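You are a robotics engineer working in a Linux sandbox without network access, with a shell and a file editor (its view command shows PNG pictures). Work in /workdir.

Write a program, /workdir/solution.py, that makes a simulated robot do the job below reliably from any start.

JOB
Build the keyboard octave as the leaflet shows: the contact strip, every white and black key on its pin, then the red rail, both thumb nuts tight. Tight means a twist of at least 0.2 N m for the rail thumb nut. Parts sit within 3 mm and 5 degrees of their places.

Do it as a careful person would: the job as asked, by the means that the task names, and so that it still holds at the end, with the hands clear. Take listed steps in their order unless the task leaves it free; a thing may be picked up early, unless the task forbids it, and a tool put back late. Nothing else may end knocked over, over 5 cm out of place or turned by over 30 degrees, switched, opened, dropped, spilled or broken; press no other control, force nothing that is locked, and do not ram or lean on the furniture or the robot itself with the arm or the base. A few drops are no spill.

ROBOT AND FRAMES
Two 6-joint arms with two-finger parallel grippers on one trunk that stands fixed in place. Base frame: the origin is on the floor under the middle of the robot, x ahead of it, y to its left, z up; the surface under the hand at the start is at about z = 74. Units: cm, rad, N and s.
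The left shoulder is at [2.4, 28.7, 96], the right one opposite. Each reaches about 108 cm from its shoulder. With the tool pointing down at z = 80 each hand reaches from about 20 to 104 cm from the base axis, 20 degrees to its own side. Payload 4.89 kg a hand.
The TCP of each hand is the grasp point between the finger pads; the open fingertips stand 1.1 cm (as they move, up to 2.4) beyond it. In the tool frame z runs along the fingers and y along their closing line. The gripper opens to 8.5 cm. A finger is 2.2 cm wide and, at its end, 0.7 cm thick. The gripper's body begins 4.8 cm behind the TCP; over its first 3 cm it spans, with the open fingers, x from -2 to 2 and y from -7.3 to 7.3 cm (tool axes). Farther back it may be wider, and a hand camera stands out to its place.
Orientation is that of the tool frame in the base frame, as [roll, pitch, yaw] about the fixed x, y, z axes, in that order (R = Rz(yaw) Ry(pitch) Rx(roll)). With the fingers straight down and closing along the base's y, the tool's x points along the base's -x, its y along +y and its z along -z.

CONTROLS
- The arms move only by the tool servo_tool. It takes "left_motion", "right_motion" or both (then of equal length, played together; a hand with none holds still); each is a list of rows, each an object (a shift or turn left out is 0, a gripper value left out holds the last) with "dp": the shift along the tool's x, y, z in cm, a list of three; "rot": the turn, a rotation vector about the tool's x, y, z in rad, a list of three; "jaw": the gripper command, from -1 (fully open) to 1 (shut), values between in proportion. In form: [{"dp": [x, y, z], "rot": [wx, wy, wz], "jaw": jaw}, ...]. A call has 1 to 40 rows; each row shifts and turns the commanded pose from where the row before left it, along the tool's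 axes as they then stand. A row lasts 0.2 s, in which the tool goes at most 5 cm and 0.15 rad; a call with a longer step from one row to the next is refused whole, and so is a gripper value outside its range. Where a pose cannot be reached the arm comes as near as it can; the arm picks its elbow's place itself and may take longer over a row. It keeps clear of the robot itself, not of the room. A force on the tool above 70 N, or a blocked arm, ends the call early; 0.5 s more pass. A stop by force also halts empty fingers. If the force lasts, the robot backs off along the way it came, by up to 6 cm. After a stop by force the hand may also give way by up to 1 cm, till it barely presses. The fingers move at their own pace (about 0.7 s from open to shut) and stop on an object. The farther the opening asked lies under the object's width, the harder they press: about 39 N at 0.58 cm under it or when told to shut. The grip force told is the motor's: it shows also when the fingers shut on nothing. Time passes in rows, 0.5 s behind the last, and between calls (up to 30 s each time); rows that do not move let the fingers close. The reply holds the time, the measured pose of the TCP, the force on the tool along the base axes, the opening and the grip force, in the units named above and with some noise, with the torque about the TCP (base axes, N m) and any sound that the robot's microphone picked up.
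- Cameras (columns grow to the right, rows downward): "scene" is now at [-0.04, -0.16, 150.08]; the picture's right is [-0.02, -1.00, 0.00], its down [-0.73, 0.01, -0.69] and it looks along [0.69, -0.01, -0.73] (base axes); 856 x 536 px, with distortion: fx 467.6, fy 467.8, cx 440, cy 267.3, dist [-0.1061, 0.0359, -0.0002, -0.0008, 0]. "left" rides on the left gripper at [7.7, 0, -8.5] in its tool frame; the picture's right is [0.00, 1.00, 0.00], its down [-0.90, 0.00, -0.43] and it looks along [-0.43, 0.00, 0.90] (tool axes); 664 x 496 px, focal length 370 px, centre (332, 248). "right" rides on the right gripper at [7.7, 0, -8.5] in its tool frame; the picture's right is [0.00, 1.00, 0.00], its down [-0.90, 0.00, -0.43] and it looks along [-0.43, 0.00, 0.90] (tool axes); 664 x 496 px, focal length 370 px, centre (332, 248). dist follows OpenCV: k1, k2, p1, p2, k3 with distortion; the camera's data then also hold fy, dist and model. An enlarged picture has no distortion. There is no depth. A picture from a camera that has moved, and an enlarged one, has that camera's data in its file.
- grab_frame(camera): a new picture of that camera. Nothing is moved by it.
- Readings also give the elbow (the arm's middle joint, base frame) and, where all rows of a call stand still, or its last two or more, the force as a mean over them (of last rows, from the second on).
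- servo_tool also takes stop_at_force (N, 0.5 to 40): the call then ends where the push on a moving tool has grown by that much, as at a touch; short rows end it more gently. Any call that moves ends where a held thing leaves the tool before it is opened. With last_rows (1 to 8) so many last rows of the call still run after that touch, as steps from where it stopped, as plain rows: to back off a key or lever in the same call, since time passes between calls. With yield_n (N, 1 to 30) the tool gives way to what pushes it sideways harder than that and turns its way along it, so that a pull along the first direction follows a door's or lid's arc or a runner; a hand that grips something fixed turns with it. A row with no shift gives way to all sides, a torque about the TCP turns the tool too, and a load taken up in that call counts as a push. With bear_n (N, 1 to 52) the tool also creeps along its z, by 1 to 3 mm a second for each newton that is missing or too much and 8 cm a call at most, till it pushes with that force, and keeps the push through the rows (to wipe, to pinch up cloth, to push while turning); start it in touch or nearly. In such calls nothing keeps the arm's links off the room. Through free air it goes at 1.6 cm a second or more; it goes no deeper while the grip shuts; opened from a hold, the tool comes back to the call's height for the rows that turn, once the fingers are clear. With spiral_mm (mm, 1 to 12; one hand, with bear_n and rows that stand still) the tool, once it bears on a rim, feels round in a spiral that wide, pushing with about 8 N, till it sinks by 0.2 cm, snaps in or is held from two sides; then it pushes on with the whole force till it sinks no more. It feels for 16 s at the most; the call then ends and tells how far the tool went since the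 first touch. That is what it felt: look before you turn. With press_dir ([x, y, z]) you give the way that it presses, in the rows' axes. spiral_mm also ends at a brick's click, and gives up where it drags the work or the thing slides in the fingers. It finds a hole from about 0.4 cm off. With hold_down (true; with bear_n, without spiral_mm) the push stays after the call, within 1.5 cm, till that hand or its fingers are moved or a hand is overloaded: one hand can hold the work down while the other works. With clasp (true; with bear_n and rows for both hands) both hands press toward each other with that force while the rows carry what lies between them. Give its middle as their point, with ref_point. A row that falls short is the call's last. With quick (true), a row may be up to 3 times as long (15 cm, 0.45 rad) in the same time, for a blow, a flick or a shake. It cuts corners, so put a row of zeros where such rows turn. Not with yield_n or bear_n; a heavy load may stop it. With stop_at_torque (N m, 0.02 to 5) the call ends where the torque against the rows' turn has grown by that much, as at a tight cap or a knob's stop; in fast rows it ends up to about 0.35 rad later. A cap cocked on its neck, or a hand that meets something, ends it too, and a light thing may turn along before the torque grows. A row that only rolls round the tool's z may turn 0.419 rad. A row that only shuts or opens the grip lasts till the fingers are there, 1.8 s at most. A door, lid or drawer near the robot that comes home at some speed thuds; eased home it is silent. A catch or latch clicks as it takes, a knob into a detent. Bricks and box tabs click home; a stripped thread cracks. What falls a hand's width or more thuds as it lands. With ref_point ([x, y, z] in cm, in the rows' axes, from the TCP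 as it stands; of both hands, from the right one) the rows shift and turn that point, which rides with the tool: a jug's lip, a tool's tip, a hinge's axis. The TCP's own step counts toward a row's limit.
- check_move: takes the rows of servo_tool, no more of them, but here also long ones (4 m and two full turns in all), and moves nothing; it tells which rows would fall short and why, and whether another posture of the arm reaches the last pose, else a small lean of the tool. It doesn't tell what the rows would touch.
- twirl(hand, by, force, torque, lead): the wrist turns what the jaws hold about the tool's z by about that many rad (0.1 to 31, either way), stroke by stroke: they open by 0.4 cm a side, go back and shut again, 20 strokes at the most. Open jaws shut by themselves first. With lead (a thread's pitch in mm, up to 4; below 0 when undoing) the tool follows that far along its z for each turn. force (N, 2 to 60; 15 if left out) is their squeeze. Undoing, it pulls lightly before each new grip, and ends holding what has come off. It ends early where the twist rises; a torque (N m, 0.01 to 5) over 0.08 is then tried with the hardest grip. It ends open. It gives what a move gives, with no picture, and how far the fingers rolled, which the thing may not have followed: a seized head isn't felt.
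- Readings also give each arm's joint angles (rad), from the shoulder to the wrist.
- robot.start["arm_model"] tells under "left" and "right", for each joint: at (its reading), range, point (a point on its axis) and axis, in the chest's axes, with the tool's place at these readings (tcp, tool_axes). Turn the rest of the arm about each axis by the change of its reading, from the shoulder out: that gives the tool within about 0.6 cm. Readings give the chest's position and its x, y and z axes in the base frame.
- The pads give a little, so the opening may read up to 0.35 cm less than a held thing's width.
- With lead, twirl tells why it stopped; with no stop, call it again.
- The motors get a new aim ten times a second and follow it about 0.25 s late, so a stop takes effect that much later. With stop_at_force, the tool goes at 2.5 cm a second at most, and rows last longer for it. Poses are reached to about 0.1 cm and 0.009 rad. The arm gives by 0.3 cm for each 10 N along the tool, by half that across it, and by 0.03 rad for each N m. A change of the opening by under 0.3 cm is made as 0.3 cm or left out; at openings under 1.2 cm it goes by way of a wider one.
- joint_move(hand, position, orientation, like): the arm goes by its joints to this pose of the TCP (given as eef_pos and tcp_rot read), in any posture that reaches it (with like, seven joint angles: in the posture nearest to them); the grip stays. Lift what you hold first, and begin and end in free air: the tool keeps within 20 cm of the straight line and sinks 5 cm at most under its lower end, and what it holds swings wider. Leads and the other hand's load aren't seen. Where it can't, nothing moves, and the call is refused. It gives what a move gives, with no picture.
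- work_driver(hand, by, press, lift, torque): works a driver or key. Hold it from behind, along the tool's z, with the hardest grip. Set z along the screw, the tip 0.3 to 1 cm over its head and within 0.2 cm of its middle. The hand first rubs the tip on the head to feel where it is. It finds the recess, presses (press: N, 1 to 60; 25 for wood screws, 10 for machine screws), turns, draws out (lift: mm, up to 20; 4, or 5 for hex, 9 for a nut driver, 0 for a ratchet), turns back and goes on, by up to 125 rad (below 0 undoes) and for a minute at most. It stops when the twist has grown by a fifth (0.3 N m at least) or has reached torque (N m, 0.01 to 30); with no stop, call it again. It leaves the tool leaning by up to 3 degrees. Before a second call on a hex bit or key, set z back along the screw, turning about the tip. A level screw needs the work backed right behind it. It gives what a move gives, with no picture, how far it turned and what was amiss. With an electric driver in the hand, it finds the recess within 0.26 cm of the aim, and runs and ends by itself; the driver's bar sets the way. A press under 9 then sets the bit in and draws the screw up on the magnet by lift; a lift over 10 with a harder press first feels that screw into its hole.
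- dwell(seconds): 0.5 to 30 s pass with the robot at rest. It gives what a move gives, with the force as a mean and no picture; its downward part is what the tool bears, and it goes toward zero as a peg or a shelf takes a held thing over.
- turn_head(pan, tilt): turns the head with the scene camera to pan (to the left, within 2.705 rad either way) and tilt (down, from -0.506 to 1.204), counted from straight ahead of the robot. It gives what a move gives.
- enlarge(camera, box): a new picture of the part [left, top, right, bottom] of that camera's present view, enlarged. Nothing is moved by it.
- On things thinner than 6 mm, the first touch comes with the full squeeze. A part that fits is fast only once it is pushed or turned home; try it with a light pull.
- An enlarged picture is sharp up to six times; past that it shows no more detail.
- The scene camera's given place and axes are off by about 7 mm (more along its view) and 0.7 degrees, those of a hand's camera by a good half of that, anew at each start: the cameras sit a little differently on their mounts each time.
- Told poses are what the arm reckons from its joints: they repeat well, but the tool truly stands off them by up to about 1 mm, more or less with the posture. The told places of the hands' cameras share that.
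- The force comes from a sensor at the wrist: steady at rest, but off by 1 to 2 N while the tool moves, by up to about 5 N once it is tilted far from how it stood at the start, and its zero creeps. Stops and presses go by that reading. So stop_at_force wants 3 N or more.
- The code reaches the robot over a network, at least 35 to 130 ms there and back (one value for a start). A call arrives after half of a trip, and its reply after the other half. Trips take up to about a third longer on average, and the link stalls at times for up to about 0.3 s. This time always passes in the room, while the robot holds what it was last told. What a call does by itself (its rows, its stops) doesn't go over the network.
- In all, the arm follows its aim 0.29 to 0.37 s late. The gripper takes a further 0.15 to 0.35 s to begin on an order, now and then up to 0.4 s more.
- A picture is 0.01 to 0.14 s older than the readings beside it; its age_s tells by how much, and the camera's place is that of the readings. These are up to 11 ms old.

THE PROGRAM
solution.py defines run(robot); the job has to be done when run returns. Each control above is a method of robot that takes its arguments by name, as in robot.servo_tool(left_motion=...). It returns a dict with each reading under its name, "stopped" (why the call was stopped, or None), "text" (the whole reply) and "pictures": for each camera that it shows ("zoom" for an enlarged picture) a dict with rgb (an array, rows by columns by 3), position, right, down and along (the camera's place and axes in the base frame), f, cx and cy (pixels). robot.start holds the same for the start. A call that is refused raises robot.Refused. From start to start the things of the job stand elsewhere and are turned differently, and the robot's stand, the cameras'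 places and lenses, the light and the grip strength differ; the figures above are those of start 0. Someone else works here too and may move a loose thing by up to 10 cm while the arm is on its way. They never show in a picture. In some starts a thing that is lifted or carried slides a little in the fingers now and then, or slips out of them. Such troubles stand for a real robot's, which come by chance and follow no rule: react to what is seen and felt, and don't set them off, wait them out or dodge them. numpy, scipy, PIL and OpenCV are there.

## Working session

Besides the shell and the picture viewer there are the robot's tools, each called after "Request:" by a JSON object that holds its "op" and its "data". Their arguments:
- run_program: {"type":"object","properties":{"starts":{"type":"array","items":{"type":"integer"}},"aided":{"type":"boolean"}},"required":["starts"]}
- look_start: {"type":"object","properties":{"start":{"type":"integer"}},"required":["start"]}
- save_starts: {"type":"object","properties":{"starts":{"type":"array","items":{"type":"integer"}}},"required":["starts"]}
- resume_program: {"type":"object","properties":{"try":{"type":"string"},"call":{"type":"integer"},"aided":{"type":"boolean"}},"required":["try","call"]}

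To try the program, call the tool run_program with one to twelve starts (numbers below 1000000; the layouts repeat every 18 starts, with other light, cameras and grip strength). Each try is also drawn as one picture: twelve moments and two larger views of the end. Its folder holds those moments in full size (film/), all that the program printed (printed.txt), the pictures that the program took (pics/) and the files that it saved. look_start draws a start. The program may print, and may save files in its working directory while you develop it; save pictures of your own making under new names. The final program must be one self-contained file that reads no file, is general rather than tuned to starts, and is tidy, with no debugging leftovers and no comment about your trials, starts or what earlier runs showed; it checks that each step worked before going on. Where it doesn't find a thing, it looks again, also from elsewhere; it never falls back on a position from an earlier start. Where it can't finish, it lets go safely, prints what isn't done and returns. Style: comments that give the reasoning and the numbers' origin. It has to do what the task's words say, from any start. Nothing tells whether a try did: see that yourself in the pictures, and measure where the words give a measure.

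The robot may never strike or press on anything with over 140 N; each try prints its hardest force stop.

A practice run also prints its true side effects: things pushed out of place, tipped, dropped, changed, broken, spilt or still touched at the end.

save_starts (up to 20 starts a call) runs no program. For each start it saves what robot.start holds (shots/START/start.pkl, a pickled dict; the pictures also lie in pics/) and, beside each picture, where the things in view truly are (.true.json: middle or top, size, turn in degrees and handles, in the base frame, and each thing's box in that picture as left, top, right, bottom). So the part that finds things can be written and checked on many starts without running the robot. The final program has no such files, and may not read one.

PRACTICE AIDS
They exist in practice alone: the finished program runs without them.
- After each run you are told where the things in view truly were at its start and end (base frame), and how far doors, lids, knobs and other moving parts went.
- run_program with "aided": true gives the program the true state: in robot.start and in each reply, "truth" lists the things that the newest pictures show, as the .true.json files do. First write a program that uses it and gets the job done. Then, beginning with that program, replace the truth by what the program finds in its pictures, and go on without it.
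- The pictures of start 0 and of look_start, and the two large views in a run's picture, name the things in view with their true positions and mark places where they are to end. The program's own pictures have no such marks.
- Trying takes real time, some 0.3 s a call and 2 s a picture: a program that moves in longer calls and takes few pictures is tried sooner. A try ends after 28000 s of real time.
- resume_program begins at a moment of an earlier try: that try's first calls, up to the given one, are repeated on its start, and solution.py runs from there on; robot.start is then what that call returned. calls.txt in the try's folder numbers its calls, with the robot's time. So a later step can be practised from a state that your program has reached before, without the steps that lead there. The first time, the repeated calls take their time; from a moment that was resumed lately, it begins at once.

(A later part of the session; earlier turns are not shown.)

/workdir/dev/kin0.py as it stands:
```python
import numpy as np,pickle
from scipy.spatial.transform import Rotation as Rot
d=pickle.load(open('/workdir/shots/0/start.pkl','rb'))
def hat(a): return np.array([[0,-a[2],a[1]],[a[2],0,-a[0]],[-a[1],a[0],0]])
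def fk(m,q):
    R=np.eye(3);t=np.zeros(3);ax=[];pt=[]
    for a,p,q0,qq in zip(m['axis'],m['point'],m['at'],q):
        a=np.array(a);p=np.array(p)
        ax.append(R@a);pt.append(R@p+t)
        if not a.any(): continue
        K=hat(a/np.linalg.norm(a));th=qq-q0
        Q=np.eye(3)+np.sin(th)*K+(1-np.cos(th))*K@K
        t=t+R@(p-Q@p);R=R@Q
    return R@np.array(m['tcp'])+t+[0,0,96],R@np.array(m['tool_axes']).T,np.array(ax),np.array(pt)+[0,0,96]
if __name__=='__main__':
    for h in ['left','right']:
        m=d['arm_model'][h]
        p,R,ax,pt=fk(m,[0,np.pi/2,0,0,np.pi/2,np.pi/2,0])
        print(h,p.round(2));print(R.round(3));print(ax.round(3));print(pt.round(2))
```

View /workdir/pics/m.png

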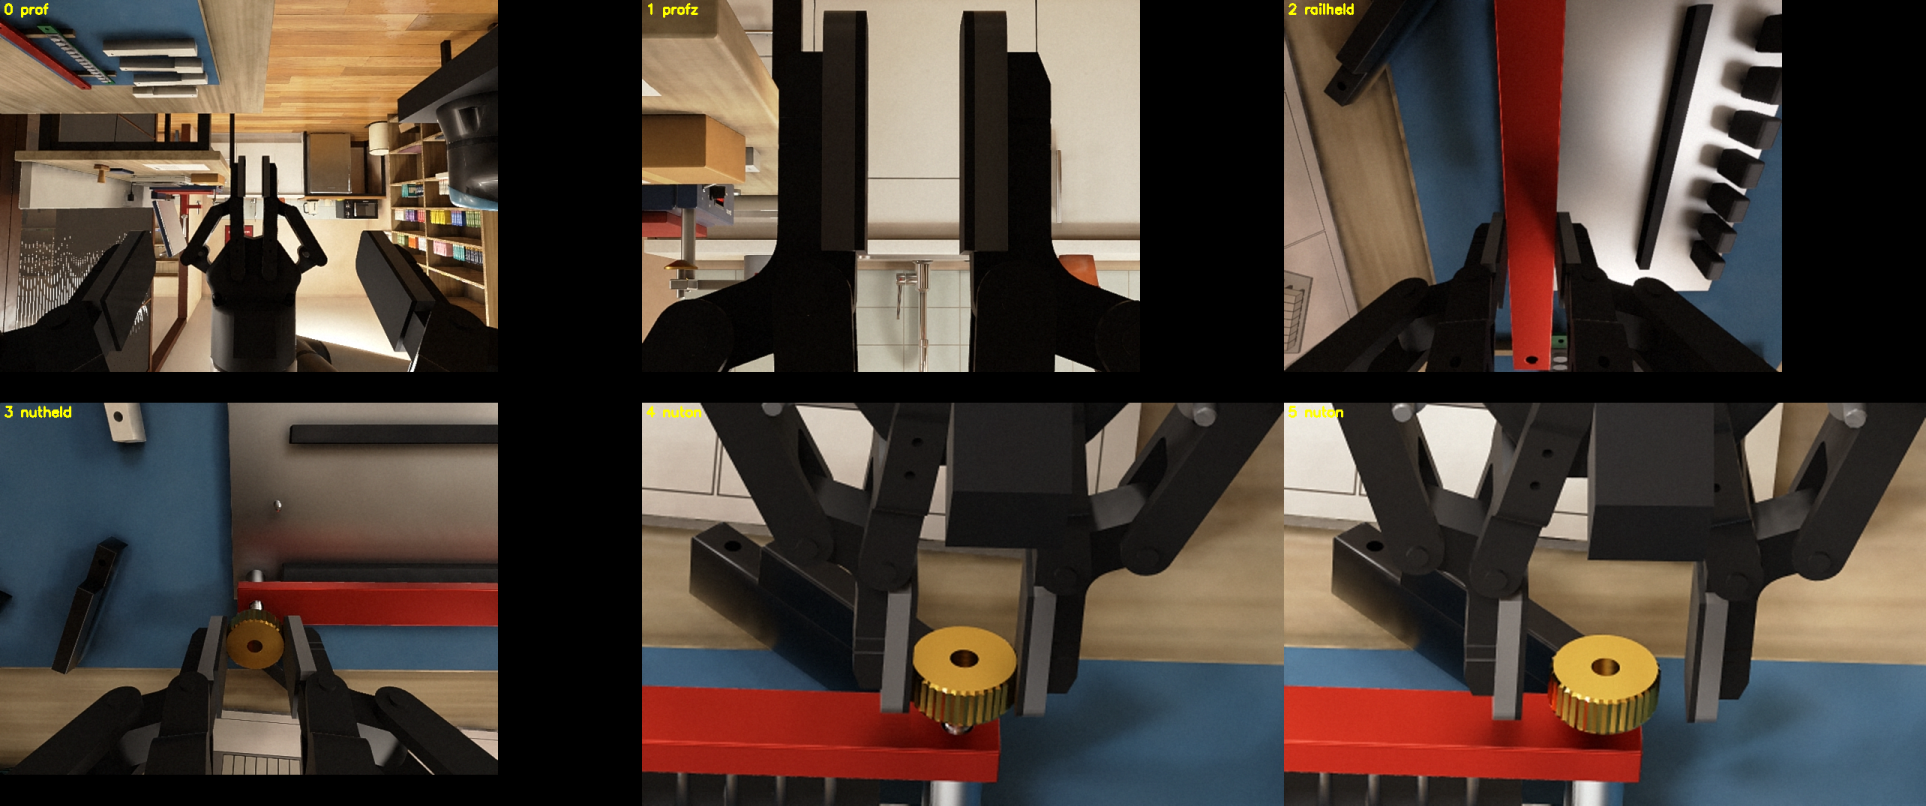

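```bash
cd /workdir; mkdir -p src; cat > src/10_geom.py <<'E'
import itertools
from dataclasses import dataclass

import cv2
import numpy as np
from numpy.linalg import inv, norm
from scipy.spatial import ConvexHull
from scipy.spatial.transform import Rotation


class Trouble(Exception):
    """A step did not work out; the caller looks again or gives up."""


# ----------------------------------------------------------------------------
# Poses are 4 x 4 matrices; lengths are in cm and angles in rad.
# ----------------------------------------------------------------------------

def rigid(shift=(0, 0, 0), turn=(0, 0, 0)):
    pose = np.eye(4)
    pose[:3, :3] = cv2.Rodrigues(np.array(turn, float))[0]
    pose[:3, 3] = shift
    return pose


def rot_x(angle):
    return rigid(turn=(angle, 0, 0))


def rot_y(angle):
    return rigid(turn=(0, angle, 0))


def rot_z(angle):
    return rigid(turn=(0, 0, angle))


def raised(pose, height):
    return rigid((0, 0, height)) @ pose


def carry(pose, points):
    return np.asarray(points) @ pose[:3, :3].T + pose[:3, 3]


def rotvec(pose):
    return Rotation.from_matrix(pose[:3, :3]).as_rotvec()


def heading(pose):
    return np.arctan2(pose[1, 0], pose[0, 0])


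def wrap(angle):
    return (angle + np.pi) % (2 * np.pi) - np.pi


def unit(vector):
    return vector / np.maximum(norm(vector, axis=-1, keepdims=True), 1e-9)


DOWN = rot_y(np.pi)     # fingers down, closing along y, camera on the robot's side

E
cat > src/30_arm.py <<'E'
# ----------------------------------------------------------------------------
# Arms
# ----------------------------------------------------------------------------

FULL_OPEN = 8.5
# The hand camera's nominal place in the tool frame (columns: right, down, along).
CAMERA = rigid((7.7, 0, -8.5), (0, -np.radians(25.5), 0)) @ rot_z(np.pi / 2)


def tip_reach(opening):
    """How far the fingertips stand beyond the TCP. They swing on links 5.7 cm
    long, from 1.1 cm when open to 2.4 cm when nearly shut."""
    return np.sqrt(5.7 ** 2 - (opening / 2 - 0.6) ** 2) - 3.3


def jaw_order(opening):
    return float(np.clip(1 - 2 * opening / FULL_OPEN, -1, 1))


class Arm:
    """One arm: its reach, its moves and the true place of its camera."""

    def __init__(self, robot, name):
        self.robot, self.name = robot, name
        self.side = 1 if name == "left" else -1
        self.mount = np.eye(4)          # told camera frame -> true camera frame
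        self.note(robot.start)
        model = robot.start["arm_model"][name]
        point, axis = np.array(model["point"]), np.array(model["axis"])
        flat = lambda a, b: norm(np.cross(point[b] - point[a], axis[1]))
        self.shoulder = point[0] + robot.start["chest position"]
        self.stretch = flat(1, 3) + flat(3, 4)              # upper arm plus forearm
        self.offset = (point[5] - point[0]) @ axis[1]       # wrist beside the arm's plane
        self.wrist_link = abs((point[6] - point[5]) @ axis[5])
        wrist = point[5] + axis[5] * ((point[6] - point[5]) @ axis[5])
        self.hand_link = norm(model["tcp"] - wrist)

    def note(self, reply):
        self.reply = reply
        self.pose = rigid(reply[self.name + "_eef_pos"],
                          Rotation.from_euler("xyz", reply[self.name + "_tcp_rot"]).as_rotvec())
        self.opening = reply[self.name + "_grip_width"]
        return reply

    def posture(self, pose):
        """Closed-form wrist geometry for a tool pose: the spare reach, the
        last joint's angle, and the two wrist points."""
        wrist = pose[:3, 3] - self.hand_link * pose[:3, 2]
        out = wrist - self.shoulder
        span = max(np.hypot(out[0], out[1]), abs(self.offset) + 1)
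        pan = np.arctan2(out[1], out[0]) - np.arcsin(self.offset / span)
        across = np.array([-np.sin(pan), np.cos(pan), 0])
        link = unit(np.cross(pose[:3, 2], across))
        forearm_end = wrist - self.wrist_link * link
        spare = self.stretch - norm(np.cross(forearm_end - self.shoulder, across))
        roll = np.arctan2(link @ pose[:3, 1], -link @ pose[:3, 0])
        return spare, roll, wrist, forearm_end

    def reaches(self, *poses, spare=0.8):
        """The elbow keeps a little bend and the last joint stays 0.15 rad off its stop."""
        return all(s > spare and abs(roll) < 2.9 for s, roll, _, _ in map(self.posture, poses))

    def radial(self, point):
        """The horizontal direction from the shoulder to a point, as an angle."""
        return np.arctan2(point[1] - self.shoulder[1], point[0] - self.shoulder[0])

    def path(self, start, goal, step, turn):
        """Poses along a straight line. The roll about the tool's z is taken
        the way round that does not run into the last joint's stop."""
        roll = self.posture(goal)[1] - self.posture(start)[1]
        swing = rotvec(goal @ rot_z(roll) @ inv(start))
        shift = goal[:3, 3] - start[:3, 3]
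        angle = norm(swing - roll * unit(start[:3, 2] + goal[:3, 2]))
        count = max(1, int(np.ceil(max(norm(shift) / step, angle / turn))))
        poses = []
        for part in np.arange(1, count + 1) / count:
            pose = rigid(turn=swing * part) @ start @ rot_z(-roll * part)
            pose[:3, 3] = start[:3, 3] + shift * part
            poses.append(pose)
        return poses

    def play(self, poses, opening=None, rest=0, **options):
        """Send the poses as rows; True if the last call was stopped early."""
        rows, last = [], self.pose
        for pose in poses:
            change = inv(last) @ pose
            rows.append({"dp": change[:3, 3].tolist(), "rot": rotvec(change).tolist()})
            last = pose
        rows += [{"dp": [0, 0, 0]} for _ in range(rest)]
        if opening is not None:
            rows[0]["jaw"] = jaw_order(opening)
        for first in range(0, len(rows), 40):
            motion = {self.name + "_motion": rows[first:first + 40]}
            if self.note(self.robot.servo_tool(**motion, **options))["stopped"]:
                return True
        return False

    def move(self, *goals, opening=None, step=4.5, turn=0.14, rest=1):
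        """Go through the goals in free air."""
        poses = []
        for goal in goals:
            poses += self.path(poses[-1] if poses else self.pose, goal, step, turn)
        stopped = self.play(poses, opening, rest)
        if stopped or norm(self.pose[:3, 3] - goals[-1][:3, 3]) > 1.0:
            raise Trouble(f"the {self.name} arm did not arrive: {self.reply['stopped']}")

    def feel(self, goal, force, step=0.5):
        """Go toward the goal until something is touched; True if it was."""
        return self.play(self.path(self.pose, goal, step, 0.05), stop_at_force=force)

    def set_jaws(self, opening):
        self.note(self.robot.servo_tool(**{self.name + "_motion": [{"jaw": jaw_order(opening)}]}))

    def viewpoint(self, target, distance=24.0, yaw=None, lean=0.0):
        """A tool pose that shows the target 8 degrees above the picture's middle,
        clear of the fingers. The tool leans outward as far as the reach needs."""
        radial = self.radial(target)
        ray = carry(CAMERA, [0, -distance * np.sin(0.14), distance * np.cos(0.14)])
        for outward in np.arange(lean, 0.8, 0.05):
            pose = rot_z(radial) @ rot_y(-outward) @ rot_z((radial if yaw is None else yaw) - radial) @ DOWN
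            pose[:3, 3] = target - carry(pose, ray)
            if self.reaches(pose):
                return pose
        return None

E
cat > dev/collect.py <<'E'
import pickle,time
def run(robot):
    log=[];t0=time.time()
    arms={n:Arm(robot,n) for n in ('left','right')}
    def snap(cam,tag,box=None):
        r=robot.grab_frame(camera=cam) if box is None else robot.enlarge(camera=cam,box=box)
        a=arms.get(cam)
        log.append(dict(tag=tag,hand=cam,pic=r['pictures'][cam if box is None else 'zoom'],pose=a.pose if a else None,opening=a.opening if a else None,truth=r['truth'],joints=a.reply[cam+'_joint angles'] if a else None))
        return r
    park={n:rigid((46,42*a.side,100))@DOWN for n,a in arms.items()}
    for n,a in arms.items(): a.move(park[n],rest=0)
    robot.turn_head(pan=0,tilt=0.76)
    r=snap('scene','scene'); p=r['pictures']['scene']; truth=r['truth']
    def box(y0,y1):
        P=np.array([(x,y,z) for x in (50,112) for y in (y0,y1) for z in (74,80)])-p['position']
        d=P@p['along'];u=p['cx']+p['f']*(P@p['right'])/d;v=p['cy']+p['f']*(P@p['down'])/d
        return [int(max(0,u.min())),int(max(0,v.min())),int(min(856,u.max())),int(min(536,v.max()))]
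    snap('scene','all',box(-58,58))
    for y in (-30,0,30): snap('scene','tile',box(y-28,y+28))
    strip=[t for t in truth if 'strip' in t['name']][0]
    C=np.array(strip['centre'])+[-4,-25.5,0]
    try:
      for n,a in arms.items():
        for dy,yaw,lean in ((0,0,0),(-4,-0.9,0),(4,0.9,0),(0,None,0.45)):
            T=a.viewpoint(C+[0,dy,0],27,yaw,lean); a.move(T); snap(n,'calib')
        mine=[t for t in truth if (t['centre'][1]>C[1])==(n=='left') and 'keyboard' not in t['name'] and 'shirt' not in t['name']]
        sel=[t for t in mine if 'black' in t['name'] or 'strip' in t['name'] or ('white' in t['name'] and abs(t['centre'][0]-(C[0]-9))>.3)]
        sel+=[t for t in mine if 'nut' in t['name']][:1]+[t for t in mine if 'white' in t['name'] and abs(t['centre'][0]-(C[0]-9))<.3][:1]
        while sel:
            t=min(sel,key=lambda t:norm(t['centre']-a.pose[:3,3])); sel.remove(t)
            T=a.viewpoint(np.array(t['centre'])); a.move(T); snap(n,'look '+t['name'])
        a.move(raised(a.pose,2),park[n],rest=0) if n=='left' else None
    except Trouble as e: print(e)
    print(time.time()-t0,t0)
    pickle.dump(log,open('log.pkl','wb'))
E
cat src/10_geom.py src/30_arm.py dev/collect.py > solution.py
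cat > dev/tkin.py <<'E'
import sys,pickle;sys.path.insert(0,'/workdir/dev')
exec(open('/workdir/src/10_geom.py').read()+open('/workdir/src/30_arm.py').read())
from kin0 import fk,d
class R: start=d
rng=np.random.default_rng(0)
for n in ('left','right'):
    a=Arm(R,n);print(a.shoulder,a.stretch,a.offset,a.wrist_link,a.hand_link)
    for k in range(4):
        q=np.array([0,.8,0,1,1.8,1.57,0])+rng.uniform(-1,1,7)*[.5,.3,0,.9,.5,.5,3]
        p,Q,ax,pt=fk(d['arm_model'][n],q);T=np.eye(4);T[:3,:3]=Q;T[:3,3]=p
        s,r,_,_=a.posture(T);print(round(s,2),round(81.7-np.sqrt(42.5**2+39.2**2+2*42.5*39.2*np.cos(q[3])),2),round(r,3),round(q[6],3))
    P=a.path(rigid((60,0,90))@rot_z(2.4)@DOWN,rigid((70,10,90))@rot_y(-.3)@rot_z(-2.4)@DOWN,4.5,.14)
    print([round(a.posture(T)[1],2) for T in P][::4],max(norm(rotvec(inv(A)@B)) for A,B in zip(P,P[1:])))
print(CAMERA.round(3),[round(tip_reach(w),2) for w in (0,1.5,3,5,8.5)])
E
python3 dev/tkin.py
```

```text
[ 6.   42.02 96.  ] 81.7093027422728 -13.395791999999998 9.999393000000005 24.21000257526285
0.16 0.17 -0.64 0.64
23.81 23.82 2.798 -2.798
11.49 11.49 2.83 -2.83
14.43 14.42 -2.885 2.885
[np.float64(-3.0), np.float64(2.76), np.float64(2.22), np.float64(1.69), np.float64(1.15), np.float64(0.61), np.float64(0.07), np.float64(-0.48), np.float64(-1.02), np.float64(-1.57), np.float64(-2.12), np.float64(-2.66), np.float64(3.07), np.float64(2.52)] 0.13838477407761135
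[  6.   -41.98  96.  ] 81.69628027198584 13.399695 9.995297 24.20223461215714
6.44 6.44 0.152 0.152
30.25 30.25 -1.069 -1.069
27.8 27.8 -2.496 -2.496
27.05 27.04 -2.098 -2.098
[np.float64(-2.07), np.float64(-2.61), np.float64(3.14), np.float64(2.6), np.float64(2.06), np.float64(1.52), np.float64(0.97), np.float64(0.42), np.float64(-0.13), np.float64(-0.68), np.float64(-1.24), np.float64(-1.8), np.float64(-2.36), np.float64(-2.92)] 0.1383665896060251
[[ 0.    -0.903 -0.431  7.7  ]
 [ 1.     0.     0.     0.   ]
 [ 0.    -0.431  0.903 -8.5  ]
 [ 0.     0.     0.     1.   ]] [np.float64(2.37), np.float64(2.4), np.float64(2.33), np.float64(2.07), np.float64(1.08)]
```

```bash
cd /workdir; sed -i 's/swing = rotvec(goal @ rot_z(roll) @ inv(start))/swing = rotvec(goal @ rot_z(-roll) @ inv(start))/; s/angle = norm(swing - roll \* unit/angle = norm(swing + roll * unit/; s/@ start @ rot_z(-roll \* part)/@ start @ rot_z(roll * part)/' src/30_arm.py; python3 dev/tkin.py | grep float | cut -c1-300; cat src/10_geom.py src/30_arm.py dev/collect.py > solution.py
```

```text
[np.float64(-2.72), np.float64(-2.16), np.float64(-1.59), np.float64(-1.02), np.float64(-0.45), np.float64(0.12), np.float64(0.69), np.float64(1.25), np.float64(1.82)] 0.13744729481781756
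[np.float64(-1.8), np.float64(-1.23), np.float64(-0.67), np.float64(-0.11), np.float64(0.44), np.float64(1.0), np.float64(1.56), np.float64(2.11), np.float64(2.67)] 0.13742768171243783
 [ 0.     0.     0.     1.   ]] [np.float64(2.37), np.float64(2.4), np.float64(2.33), np.float64(2.07), np.float64(1.08)]
```

Request:
{"op": "run_program", "data": {"starts": [23,32,19], "aided": true}}

```text
start 23: the program ran to its end; ended at 52 s after 49 calls; force stops 0; side effects: none; picture: runs/008_start23/film.png
truly, at the start (base frame, cm): contact strip middle [90.0, 34.5, 76.6], turned -90.0 degrees; red hinge rail middle [96.0, 34.5, 76.5], turned -90.0 degrees; right notched white key middle [77.0, 42.5, 76.0], turned -87.0 degrees; twice notched white key middle [77.0, -13.5, 76.0], turned -92.0 degrees; left notched white key middle [79.4, 26.4, 76.0], turned -105.0 degrees; right notched white key middle [77.0, -19.0, 76.0], turned -88.0 degrees; twice notched white key middle [77.0, 37.0, 76.0], turned -92.0 degrees; twice notched white key middle [70.0, -3.0, 76.0], turned -17.0 degrees; left notched white key middle [65.7, 8.1, 75.8], turned 87.0 degrees; loose black key middle [97.5, -9.0, 76.5], turned 95.0 degrees; loose black key middle [73.0, -33.2, 75.4], turned -70.0 degrees; loose black key middle [104.2, -20.6, 75.4], turned -170.0 degrees; loose black key middle [86.7, -31.9, 75.4], turned 84.0 degrees; loose black key middle [93.5, -18.2, 76.5], turned 35.0 degrees; rail thumb nut middle [74.0, -25.5, 75.7], turned -90.0 degrees; rail thumb nut middle [81.0, -25.5, 75.7], turned -90.0 degrees
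truly, at the end (base frame, cm): contact strip middle [90.0, 34.5, 76.6], turned -90.0 degrees; red hinge rail middle [96.0, 34.5, 76.5], turned -90.0 degrees; right notched white key middle [77.0, 42.5, 76.0], turned -87.0 degrees; twice notched white key middle [77.0, -13.5, 76.0], turned -92.0 degrees; left notched white key middle [79.4, 26.4, 76.0], turned -105.0 degrees; right notched white key middle [77.0, -19.0, 76.0], turned -88.0 degrees; twice notched white key middle [77.0, 37.0, 76.0], turned -92.0 degrees; twice notched white key middle [70.0, -3.0, 76.0], turned -17.0 degrees; left notched white key middle [65.7, 8.1, 75.8], turned 87.0 degrees; loose black key middle [97.5, -9.0, 76.5], turned 95.0 degrees; loose black key middle [73.0, -33.2, 75.4], turned -70.0 degrees; loose black key middle [104.2, -20.6, 75.4], turned -170.0 degrees; loose black key middle [86.7, -31.9, 75.4], turned 84.0 degrees; loose black key middle [93.5, -18.2, 76.5], turned 35.0 degrees; rail thumb nut middle [74.0, -25.5, 75.7], turned -90.0 degrees; rail thumb nut middle [81.0, -25.5, 75.7], turned -90.0 degrees
95.55380034446716 1798598665.1699047

start 32: the program ran to its end; ended at 56 s after 47 calls; force stops 0; side effects: none; picture: runs/008_start32/film.png
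truly, at the start (base frame, cm): contact strip middle [90.0, 24.5, 76.6], turned -90.0 degrees; red hinge rail middle [96.0, 24.5, 76.5], turned -90.0 degrees; right notched white key middle [77.0, 32.5, 76.0], turned -87.0 degrees; twice notched white key middle [77.0, -23.5, 76.0], turned -92.0 degrees; left notched white key middle [65.8, 3.4, 75.8], turned 63.0 degrees; right notched white key middle [77.0, -29.0, 76.0], turned -88.0 degrees; twice notched white key middle [77.0, 27.0, 76.0], turned -92.0 degrees; twice notched white key middle [68.0, -12.6, 76.0], turned 116.0 degrees; left notched white key middle [77.0, 21.5, 76.0], turned -88.0 degrees; loose black key middle [103.1, -29.5, 76.2], turned 66.0 degrees; loose black key middle [93.5, -22.0, 76.5], turned -92.0 degrees; loose black key middle [103.1, -9.2, 74.6], turned 158.0 degrees; loose black key middle [89.2, -43.8, 75.4], turned 118.0 degrees; loose black key middle [91.4, -30.5, 76.5], turned 158.0 degrees; rail thumb nut middle [74.0, -35.5, 75.7], turned -90.0 degrees; rail thumb nut middle [81.0, -35.5, 75.7], turned -90.0 degrees
truly, at the end (base frame, cm): contact strip middle [90.0, 24.5, 76.6], turned -90.0 degrees; red hinge rail middle [96.0, 24.5, 76.5], turned -90.0 degrees; right notched white key middle [77.0, 32.5, 76.0], turned -87.0 degrees; twice notched white key middle [77.0, -23.5, 76.0], turned -92.0 degrees; left notched white key middle [65.8, 3.4, 75.8], turned 63.0 degrees; twice notched white key middle [77.0, 27.0, 76.0], turned -92.0 degrees; twice notched white key middle [68.0, -12.6, 76.0], turned 116.0 degrees; left notched white key middle [77.0, 21.5, 76.0], turned -88.0 degrees; loose black key middle [103.1, -29.5, 76.2], turned 66.0 degrees; loose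 black key middle [93.5, -22.0, 76.5], turned -92.0 degrees; loose black key middle [103.1, -9.2, 74.6], turned 158.0 degrees; loose black key middle [91.4, -30.5, 76.5], turned 158.0 degrees; keyboard chassis middle [86.0, -1.0, 77.9], turned -90.0 degrees; keyboard parts board middle [84.0, -1.0, 75.0], turned -90.0 degrees; keyboard octave leaflet middle [117.7, 1.7, 87.3], turned -96.0 degrees; teal t-shirt middle [124.2, -39.8, 78.4], its own corners (two of the hem, then the upper outer ends) [[114.8, -40.6, 74.3], [125.2, -38.0, 74.2], [116.1, -52.7, 75.2], [117.3, -33.8, 74.1]], the middle of its top edge [135.2, -43.0, 74.5], 12% lying open
97.72854733467102 1798598666.1686494

start 19: the program ran to its end; ended at 51 s after 45 calls; force stops 0; side effects: none; picture: runs/008_start19/film.png
truly, at the start (base frame, cm): contact strip middle [85.0, 39.5, 76.6], turned -90.0 degrees; red hinge rail middle [91.0, 39.5, 76.5], turned -90.0 degrees; right notched white key middle [72.0, 47.5, 76.0], turned -87.0 degrees; twice notched white key middle [72.0, -8.5, 76.0], turned -92.0 degrees; left notched white key middle [72.0, 31.0, 76.0], turned -93.0 degrees; right notched white key middle [72.0, -14.0, 76.0], turned -88.0 degrees; twice notched white key middle [72.0, 42.0, 76.0], turned -92.0 degrees; twice notched white key middle [57.8, 5.1, 75.0], turned 78.0 degrees; left notched white key middle [72.0, 36.5, 76.0], turned -88.0 degrees; loose black key middle [75.4, -1.7, 76.5], turned -68.0 degrees; loose black key middle [91.5, -4.0, 76.5], turned 135.0 degrees; loose black key middle [87.5, -25.1, 76.6], turned 11.0 degrees; loose black key middle [94.0, -22.1, 76.5], turned -164.0 degrees; loose black key middle [76.8, -28.2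, 75.4], turned -71.0 degrees; rail thumb nut middle [69.0, -20.5, 75.7], turned -90.0 degrees; rail thumb nut middle [76.0, -20.5, 75.7], turned -90.0 degrees
truly, at the end (base frame, cm): contact strip middle [85.0, 39.5, 76.6], turned -90.0 degrees; red hinge rail middle [91.0, 39.5, 76.5], turned -90.0 degrees; right notched white key middle [72.0, 47.5, 76.0], turned -87.0 degrees; twice notched white key middle [72.0, -8.5, 76.0], turned -92.0 degrees; left notched white key middle [72.0, 31.0, 76.0], turned -93.0 degrees; right notched white key middle [72.0, -14.0, 76.0], turned -88.0 degrees; twice notched white key middle [72.0, 42.0, 76.0], turned -92.0 degrees; twice notched white key middle [57.8, 5.1, 75.0], turned 78.0 degrees; left notched white key middle [72.0, 36.5, 76.0], turned -88.0 degrees; loose black key middle [75.4, -1.7, 76.5], turned -68.0 degrees; loose black key middle [91.5, -4.0, 76.5], turned 135.0 degrees; loose black key middle [87.5, -25.1, 76.6], turned 11.0 degrees; loose black key middle [94.0, -22.1, 76.5], turned -164.0 degrees; loose black key middle [76.8, -28.2, 75.4], turned -71.0 degrees; rail thumb nut middle [69.0, -20.5, 75.7], turned -90.0 degrees; rail thumb nut middle [76.0, -20.5, 75.7], turned -90.0 degrees
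90.03837060928345 1798598666.711068
```

```bash
cd /workdir; tail -n 3 runs/00[89]*/printed.txt runs/010*/printed.txt
```

```text
==> runs/008_start19/printed.txt <==
90.03837060928345 1798598666.711068

==> runs/008_start23/printed.txt <==
95.55380034446716 1798598665.1699047

==> runs/008_start32/printed.txt <==
97.72854733467102 1798598666.1686494tail: cannot open 'runs/010*/printed.txt' for reading: No such file or directory
```

```bash
cd /workdir && ls -la . src dev runs && cat src/10_geom.py && cat src/30_arm.py
```

```text
.:
total 44
drwxr-xr-x  8 agent agent 4096 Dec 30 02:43 .
drwxr-xr-x 22 root  root  4096 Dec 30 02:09 ..
drwxr-xr-x  2 agent agent 4096 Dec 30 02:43 dev
drwxr-xr-x  2 agent agent 4096 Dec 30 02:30 pics
drwxr-xr-x 11 agent agent 4096 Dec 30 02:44 runs
drwxr-xr-x 20 agent agent 4096 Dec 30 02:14 shots
-rw-r--r--  1 agent agent 9628 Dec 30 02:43 solution.py
drwxr-xr-x  2 agent agent 4096 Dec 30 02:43 src
drwxr-xr-x  3 agent agent 4096 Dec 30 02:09 start0

dev:
total 80
drwxr-xr-x 2 agent agent 4096 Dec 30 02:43 .
drwxr-xr-x 8 agent agent 4096 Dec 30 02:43 ..
-rw-r--r-- 1 agent agent 2261 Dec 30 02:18 base0.py
-rw-r--r-- 1 agent agent 1022 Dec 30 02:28 ch.pkl
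-rw-r--r-- 1 agent agent 2200 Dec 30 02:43 collect.py
-rw-r--r-- 1 agent agent  596 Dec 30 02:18 ex1.py
-rw-r--r-- 1 agent agent 2445 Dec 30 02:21 ex2.py
-rw-r--r-- 1 agent agent 2338 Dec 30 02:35 ex3.py
-rw-r--r-- 1 agent agent  888 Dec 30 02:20 kin0.py
-rw-r--r-- 1 agent agent  893 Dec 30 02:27 meas0.py
-rw-r--r-- 1 agent agent 1741 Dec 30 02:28 meas1.py
-rw-r--r-- 1 agent agent 2163 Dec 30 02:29 meas2.py
-rw-r--r-- 1 agent agent 2820 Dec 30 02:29 meas3.py
-rw-r--r-- 1 agent agent 1300 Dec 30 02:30 meas4.py
-rw-r--r-- 1 agent agent  925 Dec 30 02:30 meas5.py
-rw-r--r-- 1 agent agent  861 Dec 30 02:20 mont.py
-rw-r--r-- 1 agent agent 5951 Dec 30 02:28 mtools.py
-rw-r--r-- 1 agent agent  903 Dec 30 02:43 tkin.py
-rw-r--r-- 1 agent agent  351 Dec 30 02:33 zoomat.py

runs:
total 44
drwxr-xr-x 11 agent agent 4096 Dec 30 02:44 .
drwxr-xr-x  8 agent agent 4096 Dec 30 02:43 ..
drwxr-xr-x  3 agent agent 4096 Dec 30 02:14 002_start1
drwxr-xr-x  4 agent agent 4096 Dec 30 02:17 003_start2
drwxr-xr-x  4 agent agent 4096 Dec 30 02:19 004_start2
drwxr-xr-x  4 agent agent 4096 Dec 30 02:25 005_start2
drwxr-xr-x  4 agent agent 4096 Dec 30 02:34 006_start2
drwxr-xr-x  4 agent agent 4096 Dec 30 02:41 007_start2
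drwxr-xr-x  4 agent agent 4096 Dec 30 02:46 008_start19
drwxr-xr-x  4 agent agent 4096 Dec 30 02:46 008_start23
drwxr-xr-x  4 agent agent 4096 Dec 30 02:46 008_start32

src:
total 20
drwxr-xr-x 2 agent agent 4096 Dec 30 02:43 .
drwxr-xr-x 8 agent agent 4096 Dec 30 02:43 ..
-rw-r--r-- 1 agent agent 1410 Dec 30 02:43 10_geom.py
-rw-r--r-- 1 agent agent 6018 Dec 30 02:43 30_arm.py
import itertools
from dataclasses import dataclass

import cv2
import numpy as np
from numpy.linalg import inv, norm
from scipy.spatial import ConvexHull
from scipy.spatial.transform import Rotation


class Trouble(Exception):
    """A step did not work out; the caller looks again or gives up."""


# ----------------------------------------------------------------------------
# Poses are 4 x 4 matrices; lengths are in cm and angles in rad.
# ----------------------------------------------------------------------------

def rigid(shift=(0, 0, 0), turn=(0, 0, 0)):
    pose = np.eye(4)
    pose[:3, :3] = cv2.Rodrigues(np.array(turn, float))[0]
    pose[:3, 3] = shift
    return pose


def rot_x(angle):
    return rigid(turn=(angle, 0, 0))


def rot_y(angle):
    return rigid(turn=(0, angle, 0))


def rot_z(angle):
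    return rigid(turn=(0, 0, angle))


def raised(pose, height):
    return rigid((0, 0, height)) @ pose


def carry(pose, points):
    return np.asarray(points) @ pose[:3, :3].T + pose[:3, 3]


def rotvec(pose):
    return Rotation.from_matrix(pose[:3, :3]).as_rotvec()


def heading(pose):
    return np.arctan2(pose[1, 0], pose[0, 0])


def wrap(angle):
    return (angle + np.pi) % (2 * np.pi) - np.pi


def unit(vector):
    return vector / np.maximum(norm(vector, axis=-1, keepdims=True), 1e-9)


DOWN = rot_y(np.pi)     # fingers down, closing along y, camera on the robot's side

# ----------------------------------------------------------------------------
# Arms
# ----------------------------------------------------------------------------

FULL_OPEN = 8.5
# The hand camera's nominal place in the tool frame (columns: right, down, along).
CAMERA = rigid((7.7, 0, -8.5), (0, -np.radians(25.5), 0)) @ rot_z(np.pi / 2)


def tip_reach(opening):
    """How far the fingertips stand beyond the TCP. They swing on links 5.7 cm
    long, from 1.1 cm when open to 2.4 cm when nearly shut."""
    return np.sqrt(5.7 ** 2 - (opening / 2 - 0.6) ** 2) - 3.3


def jaw_order(opening):
    return float(np.clip(1 - 2 * opening / FULL_OPEN, -1, 1))


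class Arm:
    """One arm: its reach, its moves and the true place of its camera."""

    def __init__(self, robot, name):
        self.robot, self.name = robot, name
        self.side = 1 if name == "left" else -1
        self.mount = np.eye(4)          # told camera frame -> true camera frame
        self.note(robot.start)
        model = robot.start["arm_model"][name]
        point, axis = np.array(model["point"]), np.array(model["axis"])
        flat = lambda a, b: norm(np.cross(point[b] - point[a], axis[1]))
        self.shoulder = point[0] + robot.start["chest position"]
        self.stretch = flat(1, 3) + flat(3, 4)              # upper arm plus forearm
        self.offset = (point[5] - point[0]) @ axis[1]       # wrist beside the arm's plane
        self.wrist_link = abs((point[6] - point[5]) @ axis[5])
        wrist = point[5] + axis[5] * ((point[6] - point[5]) @ axis[5])
        self.hand_link = norm(model["tcp"] - wrist)

    def note(self, reply):
        self.reply = reply
        self.pose = rigid(reply[self.name + "_eef_pos"],
                          Rotation.from_euler("xyz", reply[self.name + "_tcp_rot"]).as_rotvec())
        self.opening = reply[self.name + "_grip_width"]
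        return reply

    def posture(self, pose):
        """Closed-form wrist geometry for a tool pose: the spare reach, the
        last joint's angle, and the two wrist points."""
        wrist = pose[:3, 3] - self.hand_link * pose[:3, 2]
        out = wrist - self.shoulder
        span = max(np.hypot(out[0], out[1]), abs(self.offset) + 1)
        pan = np.arctan2(out[1], out[0]) - np.arcsin(self.offset / span)
        across = np.array([-np.sin(pan), np.cos(pan), 0])
        link = unit(np.cross(pose[:3, 2], across))
        forearm_end = wrist - self.wrist_link * link
        spare = self.stretch - norm(np.cross(forearm_end - self.shoulder, across))
        roll = np.arctan2(link @ pose[:3, 1], -link @ pose[:3, 0])
        return spare, roll, wrist, forearm_end

    def reaches(self, *poses, spare=0.8):
        """The elbow keeps a little bend and the last joint stays 0.15 rad off its stop."""
        return all(s > spare and abs(roll) < 2.9 for s, roll, _, _ in map(self.posture, poses))

    def radial(self, point):
        """The horizontal direction from the shoulder to a point, as an angle."""
        return np.arctan2(point[1] - self.shoulder[1], point[0] - self.shoulder[0])

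    def path(self, start, goal, step, turn):
        """Poses along a straight line. The roll about the tool's z is taken
        the way round that does not run into the last joint's stop."""
        roll = self.posture(goal)[1] - self.posture(start)[1]
        swing = rotvec(goal @ rot_z(-roll) @ inv(start))
        shift = goal[:3, 3] - start[:3, 3]
        angle = norm(swing + roll * unit(start[:3, 2] + goal[:3, 2]))
        count = max(1, int(np.ceil(max(norm(shift) / step, angle / turn))))
        poses = []
        for part in np.arange(1, count + 1) / count:
            pose = rigid(turn=swing * part) @ start @ rot_z(roll * part)
            pose[:3, 3] = start[:3, 3] + shift * part
            poses.append(pose)
        return poses

    def play(self, poses, opening=None, rest=0, **options):
        """Send the poses as rows; True if the last call was stopped early."""
        rows, last = [], self.pose
        for pose in poses:
            change = inv(last) @ pose
            rows.append({"dp": change[:3, 3].tolist(), "rot": rotvec(change).tolist()})
            last = pose
        rows += [{"dp": [0, 0, 0]} for _ in range(rest)]
        if opening is not None:
            rows[0]["jaw"] = jaw_order(opening)
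        for first in range(0, len(rows), 40):
            motion = {self.name + "_motion": rows[first:first + 40]}
            if self.note(self.robot.servo_tool(**motion, **options))["stopped"]:
                return True
        return False

    def move(self, *goals, opening=None, step=4.5, turn=0.14, rest=1):
        """Go through the goals in free air."""
        poses = []
        for goal in goals:
            poses += self.path(poses[-1] if poses else self.pose, goal, step, turn)
        stopped = self.play(poses, opening, rest)
        if stopped or norm(self.pose[:3, 3] - goals[-1][:3, 3]) > 1.0:
            raise Trouble(f"the {self.name} arm did not arrive: {self.reply['stopped']}")

    def feel(self, goal, force, step=0.5):
        """Go toward the goal until something is touched; True if it was."""
        return self.play(self.path(self.pose, goal, step, 0.05), stop_at_force=force)

    def set_jaws(self, opening):
        self.note(self.robot.servo_tool(**{self.name + "_motion": [{"jaw": jaw_order(opening)}]}))

    def viewpoint(self, target, distance=24.0, yaw=None, lean=0.0):
        """A tool pose that shows the target 8 degrees above the picture's middle,
        clear of the fingers. The tool leans outward as far as the reach needs."""
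        radial = self.radial(target)
        ray = carry(CAMERA, [0, -distance * np.sin(0.14), distance * np.cos(0.14)])
        for outward in np.arange(lean, 0.8, 0.05):
            pose = rot_z(radial) @ rot_y(-outward) @ rot_z((radial if yaw is None else yaw) - radial) @ DOWN
            pose[:3, 3] = target - carry(pose, ray)
            if self.reaches(pose):
                return pose
        return None
```

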